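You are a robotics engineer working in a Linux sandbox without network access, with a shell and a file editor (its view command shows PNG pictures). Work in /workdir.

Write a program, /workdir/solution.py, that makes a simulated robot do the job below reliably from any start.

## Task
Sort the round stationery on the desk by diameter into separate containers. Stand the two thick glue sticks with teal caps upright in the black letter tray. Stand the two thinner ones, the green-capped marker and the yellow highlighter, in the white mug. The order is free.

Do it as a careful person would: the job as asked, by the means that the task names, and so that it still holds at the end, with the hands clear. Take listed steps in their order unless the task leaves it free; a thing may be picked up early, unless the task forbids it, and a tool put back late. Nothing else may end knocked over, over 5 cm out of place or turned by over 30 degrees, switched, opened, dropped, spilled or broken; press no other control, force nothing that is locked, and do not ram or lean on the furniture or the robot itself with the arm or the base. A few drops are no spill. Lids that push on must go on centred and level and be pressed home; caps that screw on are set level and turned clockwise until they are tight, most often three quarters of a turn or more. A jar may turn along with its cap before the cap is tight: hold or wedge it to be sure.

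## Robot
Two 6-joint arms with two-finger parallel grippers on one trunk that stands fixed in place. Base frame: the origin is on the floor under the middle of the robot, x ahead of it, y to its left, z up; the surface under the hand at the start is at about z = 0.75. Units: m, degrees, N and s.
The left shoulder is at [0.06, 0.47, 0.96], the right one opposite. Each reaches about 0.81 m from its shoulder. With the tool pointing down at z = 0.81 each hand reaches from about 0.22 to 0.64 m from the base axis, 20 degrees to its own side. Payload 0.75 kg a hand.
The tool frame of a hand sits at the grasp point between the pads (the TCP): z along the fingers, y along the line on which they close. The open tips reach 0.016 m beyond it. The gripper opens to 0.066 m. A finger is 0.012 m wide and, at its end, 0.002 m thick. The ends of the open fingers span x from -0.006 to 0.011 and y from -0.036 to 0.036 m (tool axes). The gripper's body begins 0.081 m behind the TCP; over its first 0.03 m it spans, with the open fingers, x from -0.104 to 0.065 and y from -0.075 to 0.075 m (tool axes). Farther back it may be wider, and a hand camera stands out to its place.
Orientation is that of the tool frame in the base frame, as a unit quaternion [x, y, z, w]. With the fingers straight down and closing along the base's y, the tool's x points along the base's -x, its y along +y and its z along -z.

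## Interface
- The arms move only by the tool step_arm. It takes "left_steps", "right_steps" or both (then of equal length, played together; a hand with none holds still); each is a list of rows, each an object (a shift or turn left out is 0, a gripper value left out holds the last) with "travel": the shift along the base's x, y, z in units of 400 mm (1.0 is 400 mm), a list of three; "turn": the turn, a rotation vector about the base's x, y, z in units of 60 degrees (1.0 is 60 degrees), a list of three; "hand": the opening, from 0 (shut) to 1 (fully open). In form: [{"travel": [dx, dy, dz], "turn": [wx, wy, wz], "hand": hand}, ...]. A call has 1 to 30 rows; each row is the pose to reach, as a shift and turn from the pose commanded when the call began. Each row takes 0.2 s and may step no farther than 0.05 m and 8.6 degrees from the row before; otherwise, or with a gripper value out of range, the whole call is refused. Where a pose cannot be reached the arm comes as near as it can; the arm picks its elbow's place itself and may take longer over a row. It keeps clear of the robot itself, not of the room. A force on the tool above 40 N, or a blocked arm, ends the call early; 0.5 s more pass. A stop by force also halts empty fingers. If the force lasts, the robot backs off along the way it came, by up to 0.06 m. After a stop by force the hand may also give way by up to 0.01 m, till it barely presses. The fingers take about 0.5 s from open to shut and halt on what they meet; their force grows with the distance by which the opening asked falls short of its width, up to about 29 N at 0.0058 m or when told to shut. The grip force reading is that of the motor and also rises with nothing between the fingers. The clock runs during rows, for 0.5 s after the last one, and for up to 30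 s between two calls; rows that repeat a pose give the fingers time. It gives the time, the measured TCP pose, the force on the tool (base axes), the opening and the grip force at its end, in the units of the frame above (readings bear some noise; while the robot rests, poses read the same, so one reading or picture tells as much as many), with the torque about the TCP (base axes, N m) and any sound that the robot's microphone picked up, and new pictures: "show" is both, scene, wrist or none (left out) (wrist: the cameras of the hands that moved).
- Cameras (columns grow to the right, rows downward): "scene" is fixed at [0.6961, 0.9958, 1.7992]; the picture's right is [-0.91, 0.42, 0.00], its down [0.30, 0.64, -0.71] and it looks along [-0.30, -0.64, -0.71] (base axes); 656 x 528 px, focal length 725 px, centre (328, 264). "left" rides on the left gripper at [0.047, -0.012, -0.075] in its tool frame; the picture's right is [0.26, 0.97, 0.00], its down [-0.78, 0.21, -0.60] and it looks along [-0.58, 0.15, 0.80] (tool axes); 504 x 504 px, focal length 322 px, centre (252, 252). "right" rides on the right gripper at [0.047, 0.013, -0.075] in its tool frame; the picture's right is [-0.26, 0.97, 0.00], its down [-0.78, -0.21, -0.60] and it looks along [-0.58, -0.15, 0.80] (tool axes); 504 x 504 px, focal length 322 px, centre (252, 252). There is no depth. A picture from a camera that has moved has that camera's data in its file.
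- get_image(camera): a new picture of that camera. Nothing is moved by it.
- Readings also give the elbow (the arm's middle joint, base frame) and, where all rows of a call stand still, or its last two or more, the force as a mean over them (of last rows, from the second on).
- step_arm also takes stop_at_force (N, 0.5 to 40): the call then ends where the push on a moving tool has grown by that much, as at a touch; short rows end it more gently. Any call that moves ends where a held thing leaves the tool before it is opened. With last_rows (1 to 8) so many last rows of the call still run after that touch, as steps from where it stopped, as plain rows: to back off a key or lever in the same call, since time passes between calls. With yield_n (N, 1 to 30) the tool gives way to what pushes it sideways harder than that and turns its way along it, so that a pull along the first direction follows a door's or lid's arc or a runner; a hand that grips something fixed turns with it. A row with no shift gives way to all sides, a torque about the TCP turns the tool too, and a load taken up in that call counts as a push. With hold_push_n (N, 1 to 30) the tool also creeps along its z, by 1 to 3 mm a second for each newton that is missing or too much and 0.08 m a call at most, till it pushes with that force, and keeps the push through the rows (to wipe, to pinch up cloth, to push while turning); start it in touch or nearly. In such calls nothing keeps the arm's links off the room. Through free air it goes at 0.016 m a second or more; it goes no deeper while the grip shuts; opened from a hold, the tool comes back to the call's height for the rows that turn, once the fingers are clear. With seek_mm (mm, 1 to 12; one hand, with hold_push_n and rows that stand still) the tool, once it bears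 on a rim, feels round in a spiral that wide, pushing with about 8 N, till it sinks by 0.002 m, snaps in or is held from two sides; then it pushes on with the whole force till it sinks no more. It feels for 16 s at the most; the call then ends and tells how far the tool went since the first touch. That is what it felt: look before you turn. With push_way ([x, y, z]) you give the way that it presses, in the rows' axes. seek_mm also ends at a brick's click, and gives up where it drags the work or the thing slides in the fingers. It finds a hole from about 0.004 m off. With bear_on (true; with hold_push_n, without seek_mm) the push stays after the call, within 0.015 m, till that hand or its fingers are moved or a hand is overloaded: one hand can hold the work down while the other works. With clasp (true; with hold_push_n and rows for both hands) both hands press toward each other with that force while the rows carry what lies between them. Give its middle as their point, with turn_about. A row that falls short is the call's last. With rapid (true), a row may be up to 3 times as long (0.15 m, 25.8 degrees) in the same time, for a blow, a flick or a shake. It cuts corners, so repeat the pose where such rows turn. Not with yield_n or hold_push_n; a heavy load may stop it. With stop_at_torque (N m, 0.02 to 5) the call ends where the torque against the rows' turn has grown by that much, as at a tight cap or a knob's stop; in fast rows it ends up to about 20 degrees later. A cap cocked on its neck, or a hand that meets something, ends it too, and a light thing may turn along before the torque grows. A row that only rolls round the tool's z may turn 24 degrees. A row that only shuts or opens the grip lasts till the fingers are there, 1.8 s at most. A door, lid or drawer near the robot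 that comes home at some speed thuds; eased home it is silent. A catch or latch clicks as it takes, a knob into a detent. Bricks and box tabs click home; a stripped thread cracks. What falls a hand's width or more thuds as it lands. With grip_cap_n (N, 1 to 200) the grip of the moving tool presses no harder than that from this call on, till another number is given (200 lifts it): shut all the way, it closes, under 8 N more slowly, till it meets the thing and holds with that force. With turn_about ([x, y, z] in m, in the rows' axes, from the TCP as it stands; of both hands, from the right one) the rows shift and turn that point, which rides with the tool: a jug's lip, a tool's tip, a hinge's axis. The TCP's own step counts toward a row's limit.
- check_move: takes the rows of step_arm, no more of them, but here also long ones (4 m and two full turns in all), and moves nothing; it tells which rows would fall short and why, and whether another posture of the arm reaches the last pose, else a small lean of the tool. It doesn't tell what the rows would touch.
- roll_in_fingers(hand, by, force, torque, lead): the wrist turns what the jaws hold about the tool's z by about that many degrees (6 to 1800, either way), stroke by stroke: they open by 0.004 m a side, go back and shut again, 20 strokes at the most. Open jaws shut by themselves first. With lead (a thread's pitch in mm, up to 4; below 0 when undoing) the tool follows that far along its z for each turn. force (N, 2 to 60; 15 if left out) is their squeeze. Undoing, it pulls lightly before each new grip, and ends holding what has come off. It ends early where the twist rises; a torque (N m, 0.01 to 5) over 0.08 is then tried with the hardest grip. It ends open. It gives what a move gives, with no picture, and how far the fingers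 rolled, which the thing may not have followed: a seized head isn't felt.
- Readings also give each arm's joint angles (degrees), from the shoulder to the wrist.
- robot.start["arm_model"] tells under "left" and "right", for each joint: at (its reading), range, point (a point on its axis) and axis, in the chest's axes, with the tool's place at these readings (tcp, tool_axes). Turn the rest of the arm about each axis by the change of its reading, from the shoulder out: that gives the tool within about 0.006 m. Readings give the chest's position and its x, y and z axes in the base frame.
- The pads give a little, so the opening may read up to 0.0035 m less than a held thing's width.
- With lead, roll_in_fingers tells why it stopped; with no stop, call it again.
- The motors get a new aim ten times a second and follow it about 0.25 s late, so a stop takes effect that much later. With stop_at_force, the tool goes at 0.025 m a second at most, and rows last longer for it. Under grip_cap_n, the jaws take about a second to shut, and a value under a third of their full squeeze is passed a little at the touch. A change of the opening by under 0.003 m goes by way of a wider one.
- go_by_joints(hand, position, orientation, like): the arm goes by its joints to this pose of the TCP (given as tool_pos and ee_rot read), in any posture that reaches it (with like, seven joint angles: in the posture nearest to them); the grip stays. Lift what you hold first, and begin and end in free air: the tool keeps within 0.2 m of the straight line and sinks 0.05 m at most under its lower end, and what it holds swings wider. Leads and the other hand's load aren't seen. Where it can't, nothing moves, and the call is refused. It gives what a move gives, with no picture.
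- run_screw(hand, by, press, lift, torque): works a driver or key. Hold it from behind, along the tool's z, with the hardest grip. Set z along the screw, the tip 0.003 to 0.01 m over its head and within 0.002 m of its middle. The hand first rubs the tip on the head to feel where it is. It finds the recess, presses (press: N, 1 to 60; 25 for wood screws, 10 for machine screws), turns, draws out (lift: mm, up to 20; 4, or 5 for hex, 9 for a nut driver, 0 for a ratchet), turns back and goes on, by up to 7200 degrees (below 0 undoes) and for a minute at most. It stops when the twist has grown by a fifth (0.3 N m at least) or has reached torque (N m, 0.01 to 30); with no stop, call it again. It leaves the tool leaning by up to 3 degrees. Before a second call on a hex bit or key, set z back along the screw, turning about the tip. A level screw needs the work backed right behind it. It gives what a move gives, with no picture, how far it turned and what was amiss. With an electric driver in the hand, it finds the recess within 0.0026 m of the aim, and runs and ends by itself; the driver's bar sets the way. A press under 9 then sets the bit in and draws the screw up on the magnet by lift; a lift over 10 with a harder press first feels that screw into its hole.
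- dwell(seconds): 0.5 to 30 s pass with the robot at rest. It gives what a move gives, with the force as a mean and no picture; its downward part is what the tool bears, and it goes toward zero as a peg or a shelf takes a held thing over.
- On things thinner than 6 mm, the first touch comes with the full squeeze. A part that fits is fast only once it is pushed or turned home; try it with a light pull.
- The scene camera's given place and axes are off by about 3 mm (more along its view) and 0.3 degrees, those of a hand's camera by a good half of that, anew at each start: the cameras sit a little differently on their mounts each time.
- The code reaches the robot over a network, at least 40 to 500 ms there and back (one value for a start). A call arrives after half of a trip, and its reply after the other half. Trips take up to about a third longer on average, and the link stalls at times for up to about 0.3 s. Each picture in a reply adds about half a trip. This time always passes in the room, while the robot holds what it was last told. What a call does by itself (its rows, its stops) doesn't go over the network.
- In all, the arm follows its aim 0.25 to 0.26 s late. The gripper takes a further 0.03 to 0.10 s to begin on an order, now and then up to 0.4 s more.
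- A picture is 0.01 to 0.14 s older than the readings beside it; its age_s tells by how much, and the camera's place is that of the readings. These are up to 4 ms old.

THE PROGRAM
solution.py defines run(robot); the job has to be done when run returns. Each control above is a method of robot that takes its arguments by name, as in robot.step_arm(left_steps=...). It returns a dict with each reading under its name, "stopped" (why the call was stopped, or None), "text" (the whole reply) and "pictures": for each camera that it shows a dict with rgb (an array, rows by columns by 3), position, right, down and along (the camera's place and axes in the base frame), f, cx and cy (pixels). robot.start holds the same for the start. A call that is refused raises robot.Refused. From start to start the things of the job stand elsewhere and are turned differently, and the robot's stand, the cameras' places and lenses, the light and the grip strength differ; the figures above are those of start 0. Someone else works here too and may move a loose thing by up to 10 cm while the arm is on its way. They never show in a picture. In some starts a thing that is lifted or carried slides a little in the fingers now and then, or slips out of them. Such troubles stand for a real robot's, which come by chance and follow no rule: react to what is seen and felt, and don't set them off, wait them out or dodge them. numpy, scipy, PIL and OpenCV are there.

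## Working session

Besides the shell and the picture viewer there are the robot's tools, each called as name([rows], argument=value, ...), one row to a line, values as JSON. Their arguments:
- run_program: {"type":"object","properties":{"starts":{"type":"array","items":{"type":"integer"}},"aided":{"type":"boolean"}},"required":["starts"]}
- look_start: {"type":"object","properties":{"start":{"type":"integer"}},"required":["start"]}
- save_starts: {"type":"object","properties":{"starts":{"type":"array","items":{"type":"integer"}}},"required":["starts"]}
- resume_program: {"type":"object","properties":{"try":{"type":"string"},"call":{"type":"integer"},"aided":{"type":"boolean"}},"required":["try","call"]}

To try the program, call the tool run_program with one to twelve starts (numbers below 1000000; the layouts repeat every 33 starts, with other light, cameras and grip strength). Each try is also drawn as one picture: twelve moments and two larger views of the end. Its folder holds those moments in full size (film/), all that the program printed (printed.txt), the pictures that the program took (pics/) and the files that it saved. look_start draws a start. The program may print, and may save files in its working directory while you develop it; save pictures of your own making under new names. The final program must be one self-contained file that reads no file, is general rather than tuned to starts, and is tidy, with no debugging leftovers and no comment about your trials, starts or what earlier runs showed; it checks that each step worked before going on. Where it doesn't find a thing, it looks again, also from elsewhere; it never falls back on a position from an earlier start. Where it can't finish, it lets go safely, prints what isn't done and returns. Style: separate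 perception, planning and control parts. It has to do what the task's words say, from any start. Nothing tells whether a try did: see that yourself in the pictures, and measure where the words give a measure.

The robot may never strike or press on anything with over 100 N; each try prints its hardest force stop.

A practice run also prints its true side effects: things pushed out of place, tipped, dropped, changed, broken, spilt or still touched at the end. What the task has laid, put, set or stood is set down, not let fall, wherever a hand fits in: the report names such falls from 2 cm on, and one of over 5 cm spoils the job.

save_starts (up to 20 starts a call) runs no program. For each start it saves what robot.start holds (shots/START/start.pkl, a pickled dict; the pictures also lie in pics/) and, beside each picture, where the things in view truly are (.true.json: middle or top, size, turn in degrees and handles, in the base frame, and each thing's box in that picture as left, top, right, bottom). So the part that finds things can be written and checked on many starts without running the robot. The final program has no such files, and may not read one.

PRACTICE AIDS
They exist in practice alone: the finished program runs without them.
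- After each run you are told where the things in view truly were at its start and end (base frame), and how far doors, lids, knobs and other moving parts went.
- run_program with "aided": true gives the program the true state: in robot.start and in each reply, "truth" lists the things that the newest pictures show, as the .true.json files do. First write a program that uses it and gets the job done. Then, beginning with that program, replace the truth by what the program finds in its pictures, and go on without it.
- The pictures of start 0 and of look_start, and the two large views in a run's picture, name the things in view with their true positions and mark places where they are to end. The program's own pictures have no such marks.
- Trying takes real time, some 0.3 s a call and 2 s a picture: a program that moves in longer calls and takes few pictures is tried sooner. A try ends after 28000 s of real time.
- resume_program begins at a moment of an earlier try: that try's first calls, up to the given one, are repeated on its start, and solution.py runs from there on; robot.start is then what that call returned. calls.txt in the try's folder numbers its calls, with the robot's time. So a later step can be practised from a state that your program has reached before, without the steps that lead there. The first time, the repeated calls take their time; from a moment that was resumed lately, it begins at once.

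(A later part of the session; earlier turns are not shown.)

View /workdir/dev/a.png

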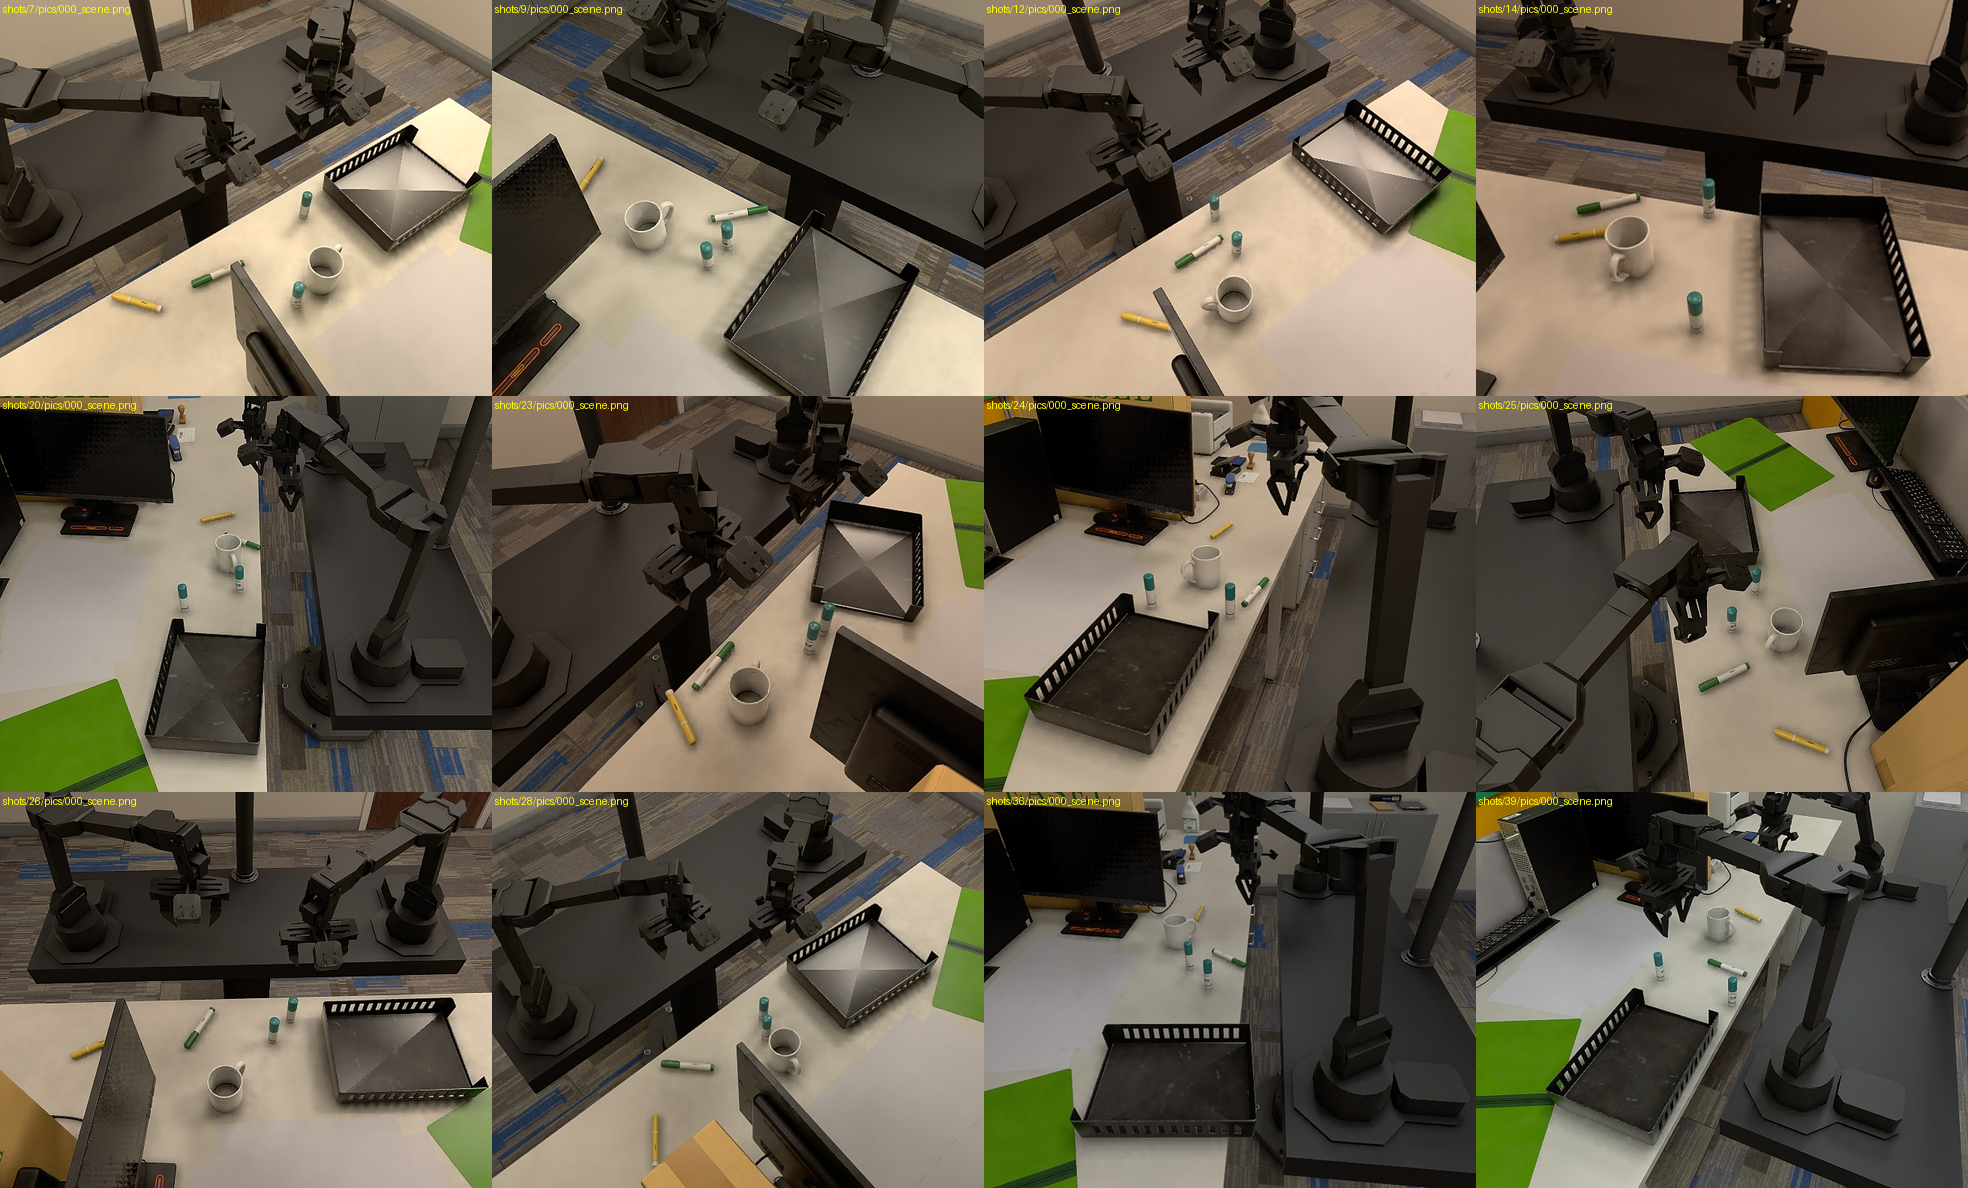

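View /workdir/dev/b.png

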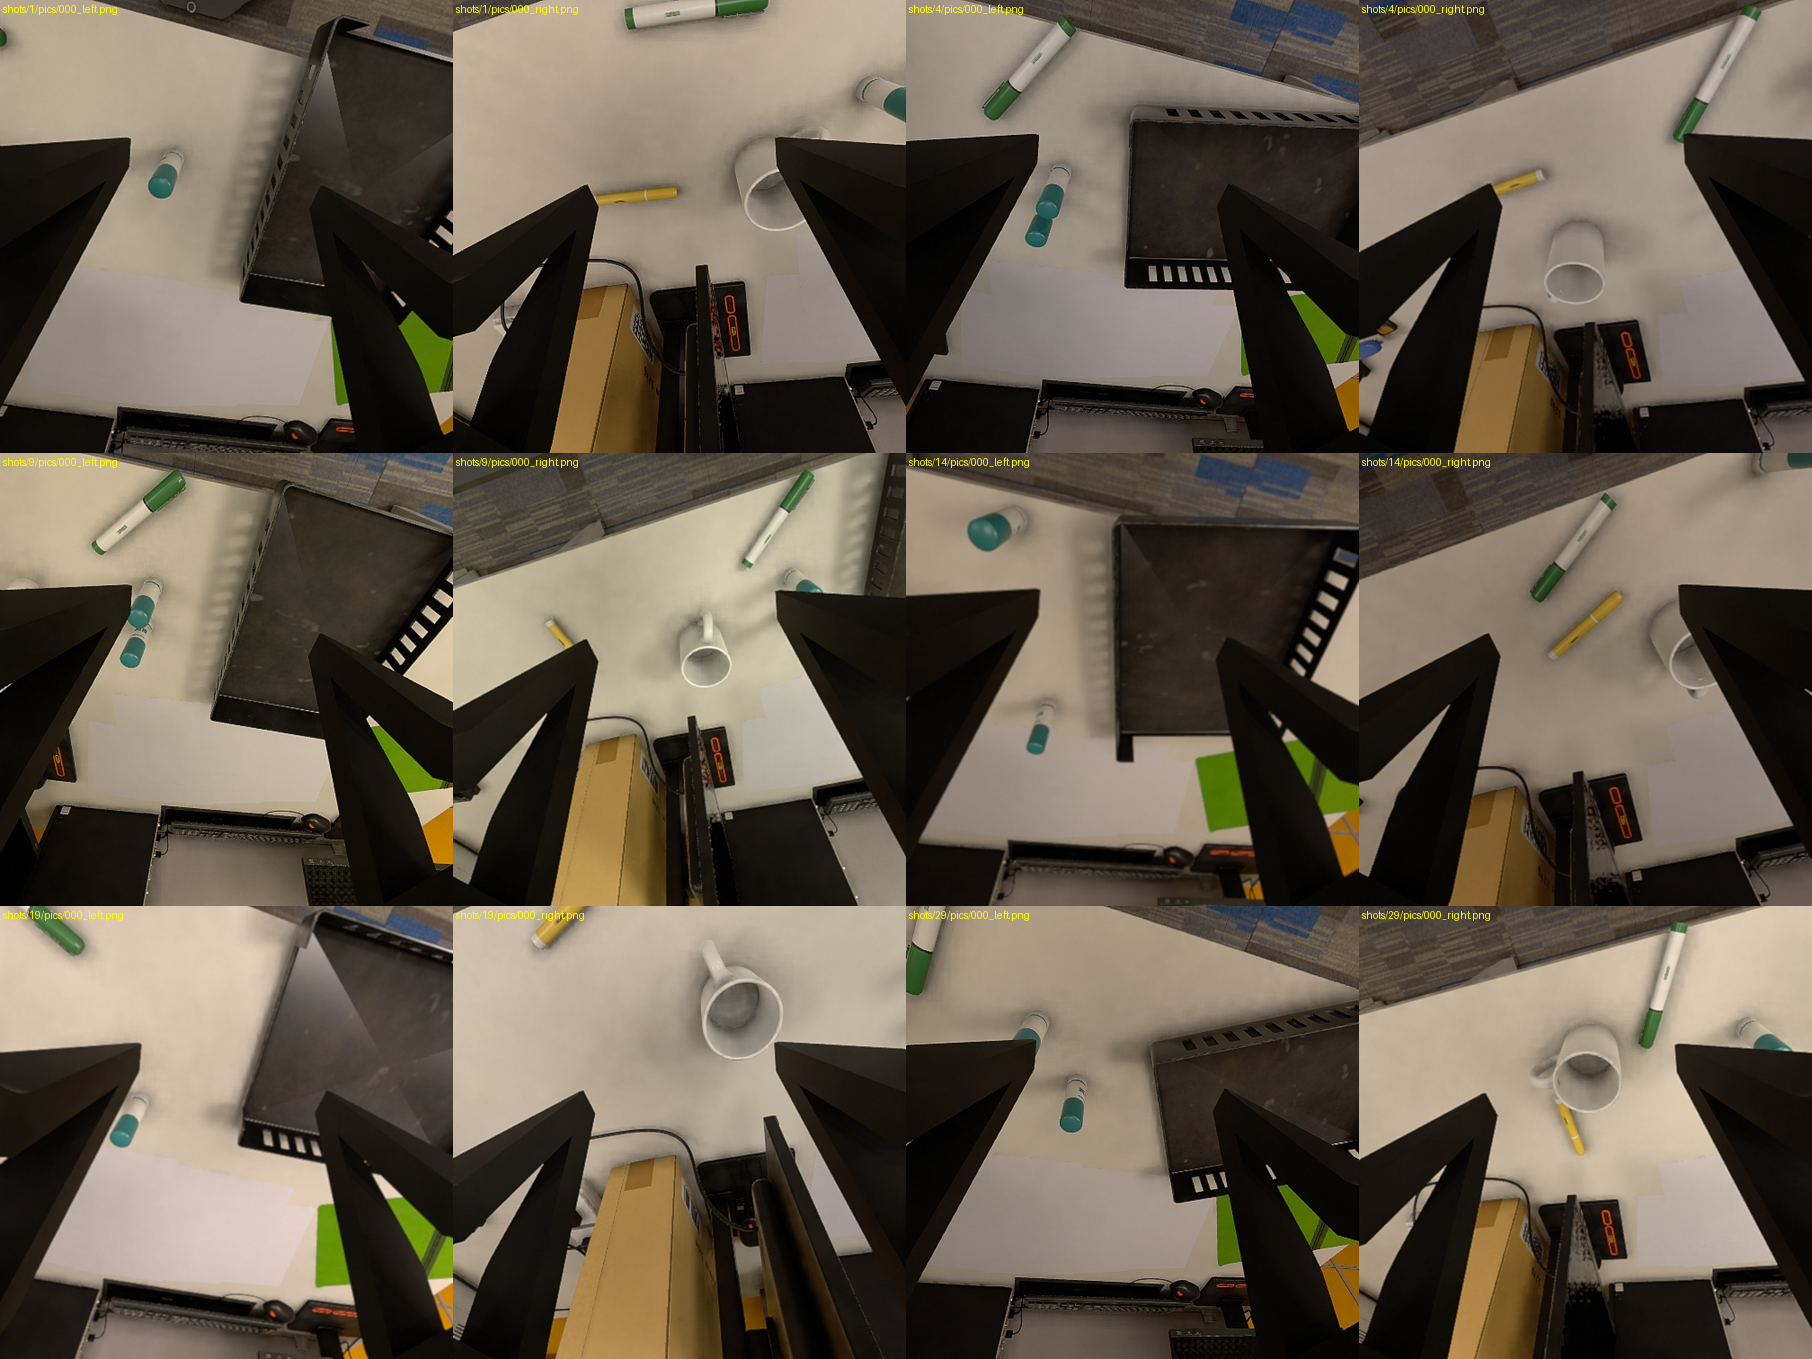

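```bash
cd /workdir; cat shots/19/pics/000_right.true.json; echo; cat > dev/camerr.py <<'E'
import json,pickle,numpy as np,os
from scipy.optimize import least_squares
from scipy.spatial.transform import Rotation as Ro
def pts(t):
    c=np.array(t['centre']);s=t['size'];y=np.radians(t['yaw']);a=np.linspace(0,6.28,24)
    if t['name']=='glue stick':
        return np.array([c+[.0122*np.cos(k),.0122*np.sin(k),z] for k in a for z in(-.0485,.0465)])
    if t['name'] in('marker pen','highlighter'):
        u=np.array([np.cos(y),np.sin(y),0]);v=np.array([-u[1],u[0],0])
        return np.array([c+u*z*s[0]*.495+.0075*(v*np.cos(k)+np.array([0,0,np.sin(k)])) for k in a for z in(-1,1)])
for s in range(40):
    st=pickle.load(open(f'shots/{s}/start.pkl','rb'));o=[]
    for c in ['scene','left','right']:
        p=st['pictures'][c];R=np.array([p['right'],p['down'],p['along']]).T;H,W=p['rgb'].shape[:2]
        th=[t for t in json.load(open(f'shots/{s}/pics/000_{c}.true.json'))['things'] if t['name'] in('glue stick','marker pen','highlighter')]
        def res(x):
            r=[]
            for t in th:
                q=(pts(t)-p['position']-x[3:]*.001)@(Ro.from_rotvec(np.radians(x[:3])).as_matrix()@R)
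                uv=q[:,:2]/q[:,2:]*p['f']+[p['cx'],p['cy']]
                b=np.r_[uv.min(0),uv.max(0)];d=b-t['box']
                r+=list(d)
            return np.r_[r,x[:3]*.1,x[3:]*.1]
        f=least_squares(res,np.zeros(6),loss='cauchy',f_scale=3)
        o.append(f"{c[0]} n{len(th)} {np.round(f.x[:3],1)} {np.round(f.x[3:]).astype(int)} e{np.median(abs(f.fun[:-6])) if th else 0:.1f} f{p['f']:.0f}")
    print(s,' | '.join(o))
E
python3 dev/camerr.py
```

```text
{"time_s": 0.0, "things": [{"name": "glue stick", "centre": [0.463, -0.023, 0.798], "size": [0.025, 0.024, 0.097], "yaw": 139.0, "tilt": 0, "foot_top_z": [0.75, 0.847]}, {"name": "tray", "top": [0.385, 0.304, 0.754], "size": [0.24, 0.33], "yaw": 3.0}, {"name": "glue stick", "centre": [0.528, 0.0, 0.798], "size": [0.025, 0.024, 0.097], "yaw": 56.0, "tilt": 0, "foot_top_z": [0.75, 0.847]}, {"name": "marker pen", "centre": [0.336, -0.141, 0.759], "size": [0.135, 0.02, 0.018], "yaw": 65.0, "tilt": 0, "foot_top_z": [0.75, 0.768]}, {"name": "mug", "centre": [0.436, -0.288, 0.797], "size": [0.116, 0.078, 0.095], "yaw": -166.0, "tilt": 0, "foot_top_z": [0.75, 0.845], "handles": [[0.384, -0.302, 0.805]], "box": [274, 38, 368, 172]}, {"name": "highlighter", "centre": [0.312, -0.423, 0.758], "size": [0.122, 0.017, 0.017], "yaw": 108.0, "tilt": 0, "foot_top_z": [0.75, 0.767], "box": [86, 0, 148, 49]}, {"name": "right monitor power key", "centre": [0.599, -0.267, 0.866], "handles": [[0.599, -0.265, 0.866]], "moves": "slides", "axis": [-0.06, -1.0, 0.0], "now": -0.0, "shut_open": [0.0, 0.002]}, {"name": "right monitor brighter key", "centre": [0.625, -0.268, 0.867], "handles": [[0.625, -0.267, 0.867]], "moves": "slides", "axis": [-0.06, -1.0, 0.0], "now": -0.0, "shut_open": [0.0, 0.002]}, {"name": "right monitor dimmer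 key", "centre": [0.647, -0.269, 0.868], "handles": [[0.647, -0.268, 0.868]], "moves": "slides", "axis": [-0.06, -1.0, 0.0], "now": -0.0, "shut_open": [0.0, 0.002]}, {"name": "letter tray", "centre": [0.385, 0.304, 0.782], "size": [0.255, 0.345, 0.065], "yaw": 3.0, "tilt": 0, "foot_top_z": [0.75, 0.815]}, {"name": "right monitor cord", "centre": [0.647, -0.49, 0.796], "corners": [[0.71, -0.658, 0.802], [0.691, -0.314, 0.918], [0.691, -0.314, 0.918], [0.626, -0.638, 0.759]], "top_z": 0.92, "box": [153, 248, 340, 363]}, {"name": "right monitor tilt joint", "centre": [0.818, -0.327, 1.012], "moves": "turns", "axis": [1.0, -0.06, 0.0], "pivot": [0.82, -0.299, 1.012], "now": 0.0, "shut_open": [-5.0, 22.0], "box": [347, 457, 366, 504]}, {"name": "right monitor screen", "centre": [0.82, -0.298, 1.002], "handles": [[1.082, -0.304, 1.019], [0.559, -0.273, 1.004]], "moves": "turns", "axis": [-0.06, -1.0, 0.0], "pivot": [0.82, -0.299, 1.012], "now": 1.6, "shut_open": [0.0, 12.0], "box": [333, 233, 479, 504]}, {"name": "right monitor height slide", "centre": [0.83, -0.346, 1.012], "moves": "slides", "axis": [0.0, 0.0, 1.0], "now": 0.0467, "shut_open": [0.0, 0.1], "box": [326, 470, 356, 504]}]}Traceback (most recent call last):
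  File "/workdir/dev/camerr.py", line 24, in <module>
    f=least_squares(res,np.zeros(6),loss='cauchy',f_scale=3)
    return func(*args, **kwargs)
    vector_fun = VectorFunction(
        fun_wrapped,
    ...<6 lines>...
        workers=workers
    )
    self._update_fun()
    ~~~~~~~~~~~~~~~~^^
    self.f = self.fun_wrapped(xp_copy(self.x))
             ~~~~~~~~~~~~~~~~^^^^^^^^^^^^^^^^^
    return np.atleast_1d(self.fun(x))
                         ~~~~~~~~^^^
    return self.f(x, *self.args, **self.kwargs)
           ~~~~~~^^^^^^^^^^^^^^^^^^^^^^^^^^^^^^
  File "/workdir/dev/camerr.py", line 21, in res
    b=np.r_[uv.min(0),uv.max(0)];d=b-t['box']
                                     ~^^^^^^^
KeyError: 'box'
```

```bash
cd /workdir; sed -i "s/in('glue stick','marker pen','highlighter')\]/in('glue stick','marker pen','highlighter') and 'box' in t]/" dev/camerr.py; python3 dev/camerr.py; grep -h -o '"name": "[^"]*"' shots/*/pics/*.true.json | sort | uniq -c; python3 - <<'E'
import json,glob
seen=set()
for f in sorted(glob.glob('shots/*/pics/*.true.json')):
    for t in json.load(open(f))['things']:
        if 'screen' in t['name'] or 'power key' in t['name']:
            k=(t['name'],tuple(t['centre']),tuple(t['axis']))
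            if k not in seen: seen.add(k); print(f.split('/')[1],k,t.get('handles'))
E
```

```text
0 s n4 [ 0.1  0.2 -0.3] [-3  0  1] e0.3 f725 | l n3 [-1.7 -0.5 -0.2] [-5 -2  6] e0.8 f322 | r n3 [-0.8 -0.1 -3.3] [3 6 1] e0.4 f322
1 s n4 [-0.4 -0.1  0.1] [-3  0 -4] e0.1 f614 | l n2 [-2.   4.1 -1.9] [ 1 12  4] e0.1 f322 | r n3 [-1.2  0.5  0.3] [4 1 2] e0.8 f322
2 s n4 [ 0.8  0.1 -0.3] [ 2 -4 -1] e0.3 f566 | l n3 [ 1.5  0.4 -4.6] [ 3  3 -1] e0.6 f322 | r n2 [-2.4  1.7  0.2] [ 14 -10   2] e0.7 f322
3 s n4 [ 0.   0.2 -0. ] [ 0  1 -2] e0.2 f638 | l n3 [-1.3  1.2  0.1] [ 0  2 -2] e0.3 f322 | r n3 [ 2.8  4.  -1.4] [11  4 12] e1.3 f322
4 s n4 [-0.3  0.4  0.2] [4 1 2] e0.3 f659 | l n3 [ 1.9 -0.3 -0.7] [  5 -10   0] e0.7 f322 | r n2 [-4.3  0.4 -2. ] [ 5 19 -1] e0.8 f322
5 s n4 [0.4 0.1 0.2] [3 0 0] e0.3 f725 | l n3 [ 2.7 -0.5 -2. ] [ 1  5 -7] e0.5 f322 | r n3 [1.1 0.8 4. ] [-2  0  5] e0.3 f322
6 s n4 [ 0.2 -0.4  0.2] [-3  2 -2] e0.3 f549 | l n2 [-0.5 -2.2 -3.9] [-4  8 -1] e0.3 f322 | r n2 [-2.8  0.3 -2.9] [17  7  7] e0.9 f322
7 s n4 [-0.1 -0.1 -0.3] [-2  0  0] e0.2 f536 | l n2 [ 1.4 -1.6 -1.2] [-4  7  8] e0.2 f322 | r n4 [-2.6  1.  -2.5] [14 23  3] e1.0 f322
8 s n4 [-0.1 -0.   0.3] [1 3 0] e0.2 f591 | l n2 [-0.5  0.5  1.6] [-2  1  1] e0.2 f322 | r n2 [ 2.1  0.2 -5.9] [-1  6  1] e0.1 f322
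9 s n4 [-0.2 -0.4  0.6] [-4  3  0] e0.6 f611 | l n3 [ 0.9 -2.7 -4.6] [ 3 -8 -3] e0.5 f322 | r n3 [ 2.4 -0.2 -0.8] [2 6 1] e0.6 f322
10 s n4 [-0.2  0.   0.2] [-3  4 -2] e0.3 f725 | l n0 [0. 0. 0.] [0 0 0] e0.0 f322 | r n2 [ 0.5 -0.3 -1. ] [ 0  9 -1] e0.2 f322
11 s n4 [0.3 0.1 0.2] [0 4 2] e0.2 f480 | l n1 [-1.1 -0.3 -1.6] [ 1 -1  3] e0.1 f322 | r n3 [-0.9  4.9  2. ] [48 -3  1] e2.0 f322
12 s n4 [0.1 0.  0.3] [ 3  3 -6] e0.3 f540 | l n2 [ 2.9  0.7 -1.9] [ 3 -8  2] e0.4 f322 | r n3 [-2.4 -2.1  1.2] [-2  5 -5] e0.3 f322
13 s n4 [0.2 0.7 0.2] [ 3  1 -5] e0.2 f525 | l n3 [ 2.2  0.5 -2.1] [4 5 2] e0.4 f322 | r n3 [-1.4  0.5  1.1] [2 3 1] e1.0 f322
14 s n4 [-0.5  0.   0.3] [-3  3 -6] e0.3 f617 | l n2 [ 0.9 -0.4 -2.9] [-2  1 -2] e0.1 f322 | r n3 [ 7.3 -0.8 -1.8] [-22 -15  -3] e0.3 f322
15 s n4 [-0.2  0.2  0.1] [-2  0  1] e0.3 f725 | l n3 [ 0.5  1.8 -2.6] [5 7 0] e0.3 f322 | r n3 [-0.3  0.4 -2.4] [ 1 10  2] e0.5 f322
16 s n4 [-0.   0.1 -0.1] [-1  1  1] e0.2 f548 | l n2 [-4.2  0.4  2.6] [ 1 16 -4] e0.9 f322 | r n3 [-2.   2.7 -0.5] [11 11  4] e0.7 f322
17 s n4 [ 0.2 -0.3 -0.1] [-2  6 -3] e0.4 f595 | l n2 [-0.1  2.1  4.8] [ 2 -2  0] e0.2 f322 | r n4 [-0.8  2.6 -3.9] [8 7 6] e0.5 f322
18 s n4 [ 0.  -0.  -0.2] [0 0 1] e0.2 f448 | l n3 [-0.6  0.3  1.6] [0 5 2] e0.2 f322 | r n3 [ 2.3 -0.4 -2.7] [ 8  2 -5] e1.5 f322
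19 s n4 [-0.  -0.4  0. ] [-3  0 -2] e0.3 f619 | l n2 [-1.8  0.4  2.1] [ 0 -2  6] e0.4 f322 | r n1 [ 1.2  8.2 20.3] [-1  2  5] e0.1 f322
20 s n4 [-0.1 -0.1  0.2] [ 1  0 -1] e0.2 f660 | l n3 [-1.9  0.9 -1.2] [-5  5 -4] e0.4 f322 | r n3 [ 2.2  4.9 -4.7] [ 9 -4  7] e0.5 f322
21 s n4 [ 0.1  0.2 -0.1] [-1 -3 -1] e0.2 f725 | l n3 [ 0.   1.7 -1.9] [0 2 3] e0.6 f322 | r n4 [ 1.4  3.7 -0.6] [ 0 -2  7] e0.5 f322
22 s n4 [-0.3 -0.   0.7] [-2  0 -3] e0.3 f559 | l n3 [-1.4 -1.3 -1.1] [-1  0  1] e0.7 f322 | r n4 [-3.3  0.1  0.6] [ 8  1 -4] e0.5 f322
23 s n4 [-0.6 -0.   0.2] [5 1 1] e0.3 f553 | l n1 [-0.6  2.2  3.9] [2 1 4] e0.1 f322 | r n4 [ 2.9  0.6 -0.9] [3 4 2] e0.7 f322
24 s n4 [-0.1  0.   0.2] [ 0 -1  0] e0.2 f561 | l n3 [-0.7  1.8  1.3] [0 1 0] e0.4 f322 | r n3 [ 0.   1.3 -0.4] [9 2 3] e0.8 f322
25 s n4 [0.  0.1 0.2] [ 2  5 -4] e0.2 f527 | l n2 [-0.8  2.4  7.5] [  3 -13   6] e0.6 f322 | r n2 [-1.   2.7  3.8] [ 6 -2 -2] e0.2 f322
26 s n4 [-0.2  0.4 -0.4] [ 0  0 -2] e0.2 f549 | l n2 [ 1.5 -0.7  2. ] [1 1 0] e0.1 f322 | r n4 [-2.5  0.8  1.2] [10 -1 -4] e0.5 f322
27 s n4 [-0.  -0.4 -0. ] [ 2 -2 -2] e0.2 f617 | l n3 [-4.6 -0.5 -2.9] [-7  2  0] e0.4 f322 | r n3 [-3.1 -2.1  0. ] [ 4 13  5] e1.7 f322
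28 s n4 [-0.2  0.1 -0.2] [-2  2  0] e0.2 f725 | l n2 [-0.4 -1.4 -5.7] [-8  2  9] e1.0 f322 | r n4 [-4.8 -0.2 -0.4] [ 1  6 -1] e0.5 f322
29 s n4 [-0.4  0.2  0.3] [4 5 0] e0.2 f608 | l n3 [ 4.3 -1.4  0.1] [ 2 -4  3] e1.0 f322 | r n3 [-1.9 -2.6  1.8] [-2 -6 -8] e0.9 f322
30 s n4 [0.1 0.  0.3] [ 2  3 -1] e0.4 f725 | l n2 [-0.1 -2.4 -0.4] [-3 -1 -4] e0.1 f322 | r n2 [-0.5 -2.6  0.2] [ 9  3 -3] e0.4 f322
31 s n4 [-0.   0.3 -0.1] [ 2  2 -3] e0.2 f608 | l n2 [ 2.7 -0.5  2.1] [ 0 -1 -1] e0.1 f322 | r n4 [1.4 0.6 0.5] [-3 -3  0] e0.6 f322
32 s n4 [ 0.1 -0.2  0. ] [-2 -1 -3] e0.3 f594 | l n1 [ 3.2 -2.  -0.1] [-1  1 -3] e0.1 f322 | r n3 [ 3.   1.8 -0.9] [ 0 -3  3] e0.1 f322
33 s n4 [-0.5 -0.1  0. ] [-1 -4  3] e0.3 f616 | l n3 [-1.7  0.1  0.2] [-1  0  6] e0.5 f322 | r n3 [-0.6 -0.2 -3.2] [4 3 0] e1.2 f322
34 s n4 [ 0.3  0.1 -0. ] [ 2 -3 -4] e0.4 f674 | l n1 [-1.6  4.5  1.1] [1 0 3] e0.1 f322 | r n3 [-1.   3.1  0.4] [23 -1  5] e1.1 f322
35 s n4 [-0.1 -0.3 -0.1] [1 1 3] e0.3 f546 | l n3 [ 2.2 -0.5 -7.2] [2 4 0] e0.7 f322 | r n3 [-3.8  0.1 -0. ] [ 8 -4 -3] e0.5 f322
36 s n4 [-0.  -0.   0.2] [ 0 -4 -5] e0.2 f486 | l n3 [-1.5  1.3  0.2] [1 1 1] e0.4 f322 | r n3 [ 2.2  4.2 -1.5] [ 8  2 11] e1.2 f322
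37 s n4 [-0.2  0.3  0.2] [ 5 -1  0] e0.2 f523 | l n3 [ 2.2  0.1 -1.5] [  5 -13   5] e0.7 f322 | r n2 [-2.8 -0.3 -3.4] [-3 14 -2] e0.7 f322
38 s n4 [-0.4  0.7  0. ] [ 3  4 -2] e0.5 f591 | l n1 [ 2.4 -0.2  1.1] [1 1 0] e0.0 f322 | r n2 [4.2 0.  4.4] [ -5 -18  11] e0.4 f322
39 s n4 [-0.2  0.2  0.1] [ 3  0 -4] e0.2 f486 | l n0 [0. 0. 0.] [0 0 0] e0.0 f322 | r n2 [ 2.5 -5.1 -2.8] [-16 -38  -6] e0.6 f322
    240 "name": "glue stick"
    120 "name": "highlighter"
     93 "name": "letter tray"
    120 "name": "marker pen"
    120 "name": "mug"
     78 "name": "right monitor brighter key"
     15 "name": "right monitor cord"
     66 "name": "right monitor dimmer key"
      6 "name": "right monitor height slide"
     99 "name": "right monitor power key"
      6 "name": "right monitor screen"
      6 "name": "right monitor tilt joint"
    120 "name": "tray"
0 ('right monitor power key', (0.549, -0.217, 0.866), (-0.06, -1.0, 0.0)) [[0.549, -0.215, 0.866]]
1 ('right monitor power key', (0.599, -0.217, 0.866), (-0.06, -1.0, 0.0)) [[0.599, -0.215, 0.866]]
10 ('right monitor power key', (0.649, -0.267, 0.866), (-0.06, -1.0, 0.0)) [[0.649, -0.265, 0.866]]
11 ('right monitor power key', (0.599, -0.167, 0.866), (-0.06, -1.0, 0.0)) [[0.599, -0.165, 0.866]]
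12 ('right monitor power key', (0.649, -0.217, 0.866), (-0.06, -1.0, 0.0)) [[0.649, -0.215, 0.866]]
15 ('right monitor power key', (0.599, -0.267, 0.866), (-0.06, -1.0, 0.0)) [[0.599, -0.265, 0.866]]
16 ('right monitor power key', (0.649, -0.167, 0.866), (-0.06, -1.0, 0.0)) [[0.649, -0.165, 0.866]]
19 ('right monitor screen', (0.82, -0.298, 1.002), (-0.06, -1.0, 0.0)) [[1.082, -0.304, 1.019], [0.559, -0.273, 1.004]]
32 ('right monitor screen', (0.77, -0.248, 1.002), (-0.06, -1.0, 0.0)) [[1.032, -0.254, 1.019], [0.509, -0.223, 1.004]]
```

```bash
cd /workdir; cat > dev/kin.py <<'E'
import numpy as np
from scipy.spatial.transform import Rotation as Ro
def Rz(a): c,s=np.cos(a),np.sin(a); return np.array([[c,-s,0],[s,c,0],[0,0,1]])
def Ry(a): c,s=np.cos(a),np.sin(a); return np.array([[c,0,s],[0,1,0],[-s,0,c]])
def Rx(a): c,s=np.cos(a),np.sin(a); return np.array([[1,0,0],[0,c,-s],[0,s,c]])
SG={'left':-1,'right':1}
LIM=np.array([[-175,175],[-104,70],[2,178],[-175,175],[-105,126],[-175,175]])
def fk(side,q):
    s=SG[side];q=np.radians(q);sh=np.array([.06,-s*.47,.96])
    R=Rz(s*q[0])@Ry(q[1]);el=sh+R@[.05955,0,.3]
    R=R@Ry(q[2]);wr=el+R@[0,0,.3]
    R=R@Rz(s*q[3])@Ry(q[4])@Rz(s*q[5])
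    return wr+R@[0,0,.2],R,el,wr
def ik(side,p,R):
    s=SG[side];sh=np.array([.06,-s*.47,.96]);w=p-.2*R[:,2]-sh
    a=np.arctan2(w[1],w[0]);r=np.hypot(w[0],w[1]);d=np.hypot(r,w[2]);L1=np.hypot(.3,.05955);off=np.arctan2(.05955,.3)
    c=(d*d-L1*L1-.09)/(2*L1*.3)
    if abs(c)>1: return []
    b=np.arccos(c);u=np.arctan2(r,w[2])-np.arctan2(.3*np.sin(b),L1+.3*np.cos(b))
    q2=u-off;q3=b+off
    M=(Rz(a)@Ry(q2+q3)).T@R;out=[]
    for f in(1,-1):
        q5=f*np.arccos(np.clip(M[2,2],-1,1));q4=np.arctan2(f*M[1,2],f*M[0,2]);q6=np.arctan2(f*M[2,1],-f*M[2,0])
        q=np.degrees([s*a,q2,q3,s*q4,q5,s*q6])
        if np.all(q>=LIM[:,0]) and np.all(q<=LIM[:,1]): out.append(q)
    return out
def q7(q): return [float(x) for x in (q[0],q[1],0,q[2],q[3],q[4],q[5])]
def q6(q): return np.array(q)[[0,1,3,4,5,6]]
def toolR(yaw,tilt,roll=0):
    return Rz(np.radians(yaw))@Ry(np.radians(180-tilt))@Rz(np.radians(roll))
E
cat > dev/exp1.py <<'E'
import pickle,os,sys
LOG=[]
def run(robot):
    print(os.getcwd(), os.path.exists('/workdir/dev'), [a for a in dir(robot) if not a.startswith('_')])
    def rec(tag,r):
        LOG.append((tag,r)); return r
    def goto(side,p,R,like=None):
        p=np.array(p,float);qs=ik(side,p,R)
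        q=qs[0] if like is None else qs[like]
        r=rec('go',robot.go_by_joints(hand=side,position=list(map(float,p)),orientation=list(map(float,Ro.from_matrix(R).as_quat())),like=q7(q)))
        Rm=Ro.from_quat(r[side+'_ee_rot']).as_matrix()
        print('GO',side,p,np.round(q,1),'t',r['time'],'got',r[side+'_joint angles'],'dp',np.round((r[side+'_tool_pos']-p)*1000,1),'dr',np.round(np.degrees(Ro.from_matrix(Rm@R.T).as_rotvec()),1),'F',r[side+'_contact_force'],r['stopped'])
        return r
    def pic(c): return rec('pic',robot.get_image(camera=c))
    r=goto('left',[.36,.20,1.08],toolR(-90,55))
    print(r['text']); print([k for k in r])
    r=goto('right',[.36,-.08,1.02],toolR(0,0))
    r=pic('left');print(r['text']);print([k for k in r]);pic('scene');pic('right')
    r=goto('right',[.36,-.08,1.02],toolR(90,0));pic('left');pic('scene')
    for h in (.7,.38,.27,0):
        r=rec('step',robot.step_arm(right_steps=[{'hand':h}],show='wrist'));print(h,r['time'],r['right_width'],r['right_grasp_force'],r['right_tool_pos'])
    print(r['text']);pic('left')
    r=goto('right',[.36,-.08,1.02],toolR(0,0));pic('left')
    r=rec('step',robot.step_arm(right_steps=[{'hand':1}]))
    for d in ([.005,0,0],[.005,0,0],[.005,0,0],[-.005,0,0],[-.005,0,0],[-.005,0,0],[0,.005,0],[0,.005,0],[0,-.005,0],[0,-.005,0],[0,0,.005],[0,0,.005],[0,0,-.005],[0,0,-.005],[0,0,-.04],[0,0,.04]):
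        r=rec('step',robot.step_arm(right_steps=[{'travel':[x/.4 for x in d]}]));print(d,r['time'],r['right_tool_pos'],r['right_contact_force'],r['right_joint angles'])
    print(robot.check_move(right_steps=[{'travel':[1.2,0,0]}])['text'])
    pickle.dump(LOG,open('log.pkl','wb'))
E
cat dev/kin.py dev/exp1.py > solution.py; python3 -c "
import sys;sys.path.insert(0,'dev')
from kin import *
print(fk('left',[59.92, 11.7, 69.52, -0.07, 99.42, 59.76])[:2]);p,R,_,_=fk('right',[52.42, 19.32, 69.53, 0.05, 92.0, 52.3]);print(p,R,ik('right',p,R))
print(ik('left',np.array([.36,.2,1.08]),toolR(-90,55)),ik('right',np.array([.36,-.08,1.02]),toolR(90,0)))"
```

```text
(array([0.26740798, 0.11239537, 1.08749574]), array([[-0.99998618,  0.00262266, -0.00455556],
       [ 0.00257576,  0.99994395,  0.01026977],
       [ 0.00458223,  0.01025789, -0.99993689]]))
[ 0.33577987 -0.11134783  1.02944697] [[-0.99995022 -0.00217294 -0.00973842]
 [-0.00206359  0.99993487 -0.0112247 ]
 [ 0.00976218 -0.01120405 -0.99988958]] [array([5.242e+01, 1.932e+01, 6.953e+01, 5.000e-02, 9.200e+01, 5.230e+01])]
[array([ 19.48880199,  -6.25481303, 109.74563198,  57.39266035,
        66.44955642, -90.31386096]), array([  19.48880199,   -6.25481303,  109.74563198, -122.60733965,
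        -66.44955642,   89.68613904])] [array([ 5.24314080e+01,  2.78722482e+01,  5.77993182e+01,  4.29040024e-15,
        9.43284336e+01, -3.75685920e+01])]
```

run_program(starts=[0], aided=true)

```text
start 0: the program ran to its end; ended at 31 s after 33 calls; force stops 0; side effects: none; picture: runs/003_start0/film.png
truly, at the start (base frame, m): glue stick middle [0.403, 0.006, 0.798], turned 179.0 degrees; tray top [0.374, 0.379, 0.754], turned -174.0 degrees; glue stick middle [0.366, 0.093, 0.798], turned 148.0 degrees; marker pen middle [0.257, 0.022, 0.759], turned 66.0 degrees; mug middle [0.401, -0.105, 0.797], turned -139.0 degrees; highlighter middle [0.453, -0.271, 0.758], turned -112.0 degrees; right monitor power key middle [0.549, -0.217, 0.866], slid to -0.0 (shut 0.0, open 0.002); right monitor brighter key middle [0.575, -0.218, 0.867], slid to -0.0 (shut 0.0, open 0.002); right monitor dimmer key middle [0.597, -0.219, 0.868], slid to -0.0 (shut 0.0, open 0.002); letter tray middle [0.374, 0.379, 0.782], turned -174.0 degrees
truly, at the end (base frame, m): glue stick middle [0.403, 0.006, 0.798], turned 179.0 degrees; tray top [0.374, 0.379, 0.754], turned -174.0 degrees; glue stick middle [0.366, 0.093, 0.798], turned 148.0 degrees; marker pen middle [0.257, 0.022, 0.759], turned 66.0 degrees; mug middle [0.401, -0.105, 0.797], turned -139.0 degrees; highlighter middle [0.453, -0.271, 0.758], turned -112.0 degrees; right monitor power key middle [0.549, -0.217, 0.866], slid to -0.0 (shut 0.0, open 0.002); right monitor brighter key middle [0.575, -0.218, 0.867], slid to -0.0 (shut 0.0, open 0.002); right monitor dimmer key middle [0.597, -0.219, 0.868], slid to -0.0 (shut 0.0, open 0.002); letter tray middle [0.374,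 0.379, 0.782], turned -174.0 degrees; right monitor screen middle [0.77, -0.248, 1.002], turned to 1.6 degrees (shut 0.0, open 12.0)
truly, parts that move: right monitor power key slides from 0 (shut) to 2 (open) mm: -0 at the start, -0 to -0 on the way, -0 at the end; right monitor brighter key slides from 0 (shut) to 2 (open) mm: -0 at the start, -0 to -0 on the way, -0 at the end; right monitor dimmer key slides from 0 (shut) to 2 (open) mm: -0 at the start, -0 to -0 on the way, -0 at the end; right monitor screen turns from 0 (shut) to 12 (open) degrees: 1.6 at the start, 1.6 to 1.6 on the way, 1.6 at the end
right_ee_rot: [-0.706, 0.708, -0.003, -0.01]
right_contact_force: [-5.2, -7.3, -1.7]
right_mean force: [-6.17, -8.36, -3.03]
right_moment: [0.12, 0.02, 0.04]
right_width: 0.0002
right_grasp_force: 23.2
right_joint angles: [52.4, 28.5, 0.0, 58.2, -0.2, 94.5, -37.5]
right_elbow: [0.1814, -0.3128, 1.1932]
right joints allow a turn about the tool's z of: [210.0, -130.0]
chest position: [-0.0001, -0.0, 0.9599]
chest axes: [[1.0, 0.0, 0.0], [0.0, 1.0, 0.0], [0.0, 0.0, 1.0]]
GO right [ 0.36 -0.08  1.02] [52.4 27.9 57.8 -0.  94.3 52.4] t 14.9 got [52.4, 28.6, 0.0, 58.2, 0.0, 94.5, 52.2] dp [-0.6 -0.8 -7.4] dr [-0.9  0.7  0.2] F [-5.4, -7.1, -2.7] None
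[0.005, 0, 0] 17.3 [0.3625, -0.0805, 1.013] [-15.6, -20.8, -9.0] [52.2, 29.0, 0.0, 57.3, -0.1, 94.8, 51.9]
[0.005, 0, 0] 18.2 [0.3671, -0.0801, 1.0127] [-16.7, -19.1, -10.1] [51.8, 29.8, 0.0, 56.0, -0.1, 95.2, 51.5]
[0.005, 0, 0] 19.2 [0.3728, -0.0796, 1.0123] [-17.1, -19.3, -10.8] [51.3, 30.9, 0.0, 54.3, -0.1, 95.9, 51.1]
[-0.005, 0, 0] 20.1 [0.3721, -0.0797, 1.0097] [10.0, 11.8, 6.6] [51.4, 31.0, 0.0, 54.7, -0.1, 95.7, 51.2]
[-0.005, 0, 0] 21.0 [0.3669, -0.0795, 1.001] [16.1, 19.1, 6.2] [51.8, 31.0, 0.0, 56.3, -0.1, 95.1, 51.6]
[-0.005, 0, 0] 21.9 [0.3629, -0.0791, 0.9979] [18.2, 21.8, 6.7] [52.3, 30.7, 0.0, 57.5, -0.1, 94.6, 52.0]
[0, 0.005, 0] 22.8 [0.3609, -0.0769, 1.0001] [-6.1, -9.0, -9.3] [52.6, 30.6, 0.0, 57.1, -0.1, 94.8, 52.4]
[0, 0.005, 0] 23.7 [0.3607, -0.0725, 1.0091] [-11.7, -16.6, -8.2] [53.0, 30.6, 0.0, 55.4, -0.1, 95.4, 52.8]
[0, -0.005, 0] 24.6 [0.3594, -0.0735, 1.0052] [12.0, 16.7, 7.4] [53.0, 30.6, 0.0, 56.2, -0.1, 95.2, 52.8]
[0, -0.005, 0] 25.5 [0.3599, -0.0776, 0.9984] [17.2, 23.6, 6.5] [52.6, 30.5, 0.0, 57.7, -0.1, 94.6, 52.4]
[0, 0, 0.005] 26.4 [0.359, -0.0792, 0.9997] [-3.5, -3.8, -9.3] [52.6, 30.3, 0.0, 57.7, -0.1, 95.0, 52.4]
[0, 0, 0.005] 27.3 [0.3597, -0.0792, 1.0073] [-5.9, -6.3, -9.0] [52.5, 30.3, 0.0, 56.3, -0.1, 96.2, 52.3]
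[0, 0, -0.005] 28.2 [0.3606, -0.0779, 1.0063] [14.8, 21.0, 7.4] [52.5, 30.3, 0.0, 56.5, -0.1, 95.6, 52.3]
[0, 0, -0.005] 29.1 [0.3609, -0.0778, 1.0012] [15.2, 20.1, 6.6] [52.5, 30.3, 0.0, 57.5, -0.1, 94.7, 52.3]
[0, 0, -0.04] 30.0 [0.36, -0.0791, 0.9629] [13.3, 18.8, 4.0] [52.5, 30.2, 0.0, 64.9, -0.1, 87.4, 52.3]
[0, 0, 0.04] 30.9 [0.3592, -0.0801, 0.9931] [-1.2, -3.4, -9.2] [52.5, 30.2, 0.0, 59.2, -0.1, 93.7, 52.3]
right hand would fall short: row 1 (row 1: the arm is stretched; short by 0.395 m and 0.0 degrees; no clear posture reaches the last pose from here)
```

```bash
cd /workdir; ls runs/003_start0 runs/003_start0/pics; head -120 runs/003_start0/printed.txt | cut -c1-900; cat runs/003_start0/calls.txt | head -20
```

```text
runs/003_start0:
calls.txt
film
film.png
log.pkl
pics
printed.txt
solution.py

runs/003_start0/pics:
000_left.json
000_left.png
000_right.json
000_right.png
000_scene.json
000_scene.png
003_left.json
003_left.png
004_scene.json
004_scene.png
005_right.json
005_right.png
007_left.json
007_left.png
008_scene.json
008_scene.png
009_right.json
009_right.png
010_right.json
010_right.png
011_right.json
011_right.png
012_right.json
012_right.png
014_left.json
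014_left.png
016_left.json
016_left.png
/workdir/runs/003_start0 True ['Refused', 'start']
GO left [0.36 0.2  1.08] [ 19.5  -6.3 109.7  57.4  66.4 -90.3] t 2.8 got [19.6, -4.3, 0.0, 109.7, 57.0, 66.7, -90.2] dp [  2.5  -1.1 -12.9] dr [ 1.   1.8 -0.3] F [15.8, -5.6, 2.5] None
time: 2.8
left_tool_pos: [0.3625, 0.1989, 1.0671]
left_ee_rot: [0.626, 0.633, -0.332, 0.31]
left_contact_force: [15.8, -5.6, 2.5]
left_moment: [0.1, 0.2, -0.37]
left_width: 0.0661
left_grasp_force: 0.0
left_joint angles: [19.6, -4.3, 0.0, 109.7, 57.0, 66.7, -90.2]
left_elbow: [0.0954, 0.4576, 1.2643]
right_tool_pos: [0.3361, -0.111, 1.0291]
right_ee_rot: [-0.001, 1.0, -0.004, -0.003]
right_contact_force: [6.5, 8.6, 6.5]
right_moment: [-0.17, 0.29, 0.03]
right_width: 0.0659
right_grasp_force: 0.0
right_joint angles: [52.4, 19.3, 0.0, 69.7, 0.0, 91.7, 52.3]
right_elbow: [0.1575, -0.3474, 1.2232]
chest position: [-0.0001, -0.0, 0.9599]
chest axes: [[1.0, 0.0, 0.0], [0.0, 1.0, 0.0], [0.0, 0.0, 1.0]]
['stopped', 'text', 'time', 'left_tool_pos', 'left_ee_rot', 'left_contact_force', 'left_moment', 'left_width', 'left_grasp_force', 'left_joint angles', 'left_elbow', 'right_tool_pos', 'right_ee_rot', 'right_contact_force', 'right_moment', 'right_width', 'right_grasp_force', 'right_joint angles', 'right_elbow', 'chest position', 'chest axes', 'truth', 'pictures']
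GO right [ 0.36 -0.08  1.02] [52.4 27.9 57.8 -0.  94.3 52.4] t 3.9 got [52.4, 28.1, 0.0, 58.8, 0.1, 94.2, 52.3] dp [-1.6 -1.7 -7.2] dr [-0.8  0.7  0.1] F [-14.1, -18.9, -9.4] None
taken
['stopped', 'text', 'taken', 'truth', 'pictures']
GO right [ 0.36 -0.08  1.02] [ 52.4  27.9  57.8   0.   94.3 -37.6] t 6.8 got [52.4, 28.5, 0.0, 58.3, 0.1, 94.5, -37.3] dp [-1.  -1.1 -7.3] dr [-1.   0.8 -0.3] F [-7.4, -10.1, -3.4] None
0.7 8.4 0.0459 0.0 [0.3592, -0.0811, 1.0126]
0.38 10.0 0.0252 0.0 [0.3595, -0.0814, 1.0124]
0.27 11.2 0.0177 0.0 [0.3593, -0.0811, 1.0125]
0 12.4 0.0002 23.2 [0.3598, -0.0811, 1.0126]
time: 12.4
left_tool_pos: [0.3618, 0.1996, 1.0671]
left_ee_rot: [0.625, 0.634, -0.332, 0.311]
left_contact_force: [9.9, -3.1, -0.2]
left_mean force: [9.82, -3.41, -0.27]
left_moment: [0.09, 0.16, -0.29]
left_width: 0.0661
left_grasp_force: 0.0
left_joint angles: [19.5, -4.6, 0.0, 110.0, 57.1, 66.5, -90.3]
left_elbow: [0.0944, 0.4588, 1.265]
right_tool_pos: [0.3598, -0.0811, 1.0126]
right_ee_rot: [-0.706, 0.708, -0.003, -0.01]
right_contact_force: [-5.2, -7.3, -1.7]
right_mean force: [-6.17, -8.36, -3.03]
right_moment: [0.12, 0.02, 0.04]
right_width: 0.0002
right_grasp_force: 23.2
right_joint angles: [52.4, 28.5, 0.0, 58.2, -0.2, 94.5, -37.5]
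right_elbow: [0.1814, -0.3128, 1.1932]
right joints allow a turn about the tool's z of: [210.0, -130.0]
chest position: [-0.0001, -0.0, 0.9599]
chest axes: [[1.0, 0.0, 0.0], [0.0, 1.0, 0.0], [0.0, 0.0, 1.0]]
GO right [ 0.36 -0.08  1.02] [52.4 27.9 57.8 -0.  94.3 52.4] t 14.9 got [52.4, 28.6, 0.0, 58.2, 0.0, 94.5, 52.2] dp [-0.6 -0.8 -7.4] dr [-0.9  0.7  0.2] F [-5.4, -7.1, -2.7] None
[0.005, 0, 0] 17.3 [0.3625, -0.0805, 1.013] [-15.6, -20.8, -9.0] [52.2, 29.0, 0.0, 57.3, -0.1, 94.8, 51.9]
[0.005, 0, 0] 18.2 [0.3671, -0.0801, 1.0127] [-16.7, -19.1, -10.1] [51.8, 29.8, 0.0, 56.0, -0.1, 95.2, 51.5]
[0.005, 0, 0] 19.2 [0.3728, -0.0796, 1.0123] [-17.1, -19.3, -10.8] [51.3, 30.9, 0.0, 54.3, -0.1, 95.9, 51.1]
[-0.005, 0, 0] 20.1 [0.3721, -0.0797, 1.0097] [10.0, 11.8, 6.6] [51.4, 31.0, 0.0, 54.7, -0.1, 95.7, 51.2]
[-0.005, 0, 0] 21.0 [0.3669, -0.0795, 1.001] [16.1, 19.1, 6.2] [51.8, 31.0, 0.0, 56.3, -0.1, 95.1, 51.6]
[-0.005, 0, 0] 21.9 [0.3629, -0.0791, 0.9979] [18.2, 21.8, 6.7] [52.3, 30.7, 0.0, 57.5, -0.1, 94.6, 52.0]
[0, 0.005, 0] 22.8 [0.3609, -0.0769, 1.0001] [-6.1, -9.0, -9.3] [52.6, 30.6, 0.0, 57.1, -0.1, 94.8, 52.4]
[0, 0.005, 0] 23.7 [0.3607, -0.0725, 1.0091] [-11.7, -16.6, -8.2] [53.0, 30.6, 0.0, 55.4, -0.1, 95.4, 52.8]
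[0, -0.005, 0] 24.6 [0.3594, -0.0735, 1.0052] [12.0, 16.7, 7.4] [53.0, 30.6, 0.0, 56.2, -0.1, 95.2, 52.8]
[0, -0.005, 0] 25.5 [0.3599, -0.0776, 0.9984] [17.2, 23.6, 6.5] [52.6, 30.5, 0.0, 57.7, -0.1, 94.6, 52.4]
[0, 0, 0.005] 26.4 [0.359, -0.0792, 0.9997] [-3.5, -3.8, -9.3] [52.6, 30.3, 0.0, 57.7, -0.1, 95.0, 52.4]
[0, 0, 0.005] 27.3 [0.3597, -0.0792, 1.0073] [-5.9, -6.3, -9.0] [52.5, 30.3, 0.0, 56.3, -0.1, 96.2, 52.3]
[0, 0, -0.005] 28.2 [0.3606, -0.0779, 1.0063] [14.8, 21.0, 7.4] [52.5, 30.3, 0.0, 56.5, -0.1, 95.6, 52.3]
[0, 0, -0.005] 29.1 [0.3609, -0.0778, 1.0012] [15.2, 20.1, 6.6] [52.5, 30.3, 0.0, 57.5, -0.1, 94.7, 52.3]
[0, 0, -0.04] 30.0 [0.36, -0.0791, 0.9629] [13.3, 18.8, 4.0] [52.5, 30.2, 0.0, 64.9, -0.1, 87.4, 52.3]
[0, 0, 0.04] 30.9 [0.3592, -0.0801, 0.9931] [-1.2, -3.4, -9.2] [52.5, 30.2, 0.0, 59.2, -0.1, 93.7, 52.3]
right hand would fall short: row 1 (row 1: the arm is stretched; short by 0.395 m and 0.0 degrees; no clear posture reaches the last pose from here)
1 2.8 s go_by_joints
2 3.9 s go_by_joints
3 4.1 s get_image
4 4.3 s get_image
5 4.6 s get_image
6 6.8 s go_by_joints
7 7.0 s get_image
8 7.2 s get_image
9 8.4 s step_arm
10 10.0 s step_arm
11 11.2 s step_arm
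12 12.4 s step_arm
13 12.7 s get_image
14 14.9 s go_by_joints
15 15.1 s get_image
16 16.4 s step_arm
17 17.3 s step_arm
18 18.2 s step_arm
19 19.2 s step_arm
20 20.1 s step_arm
```

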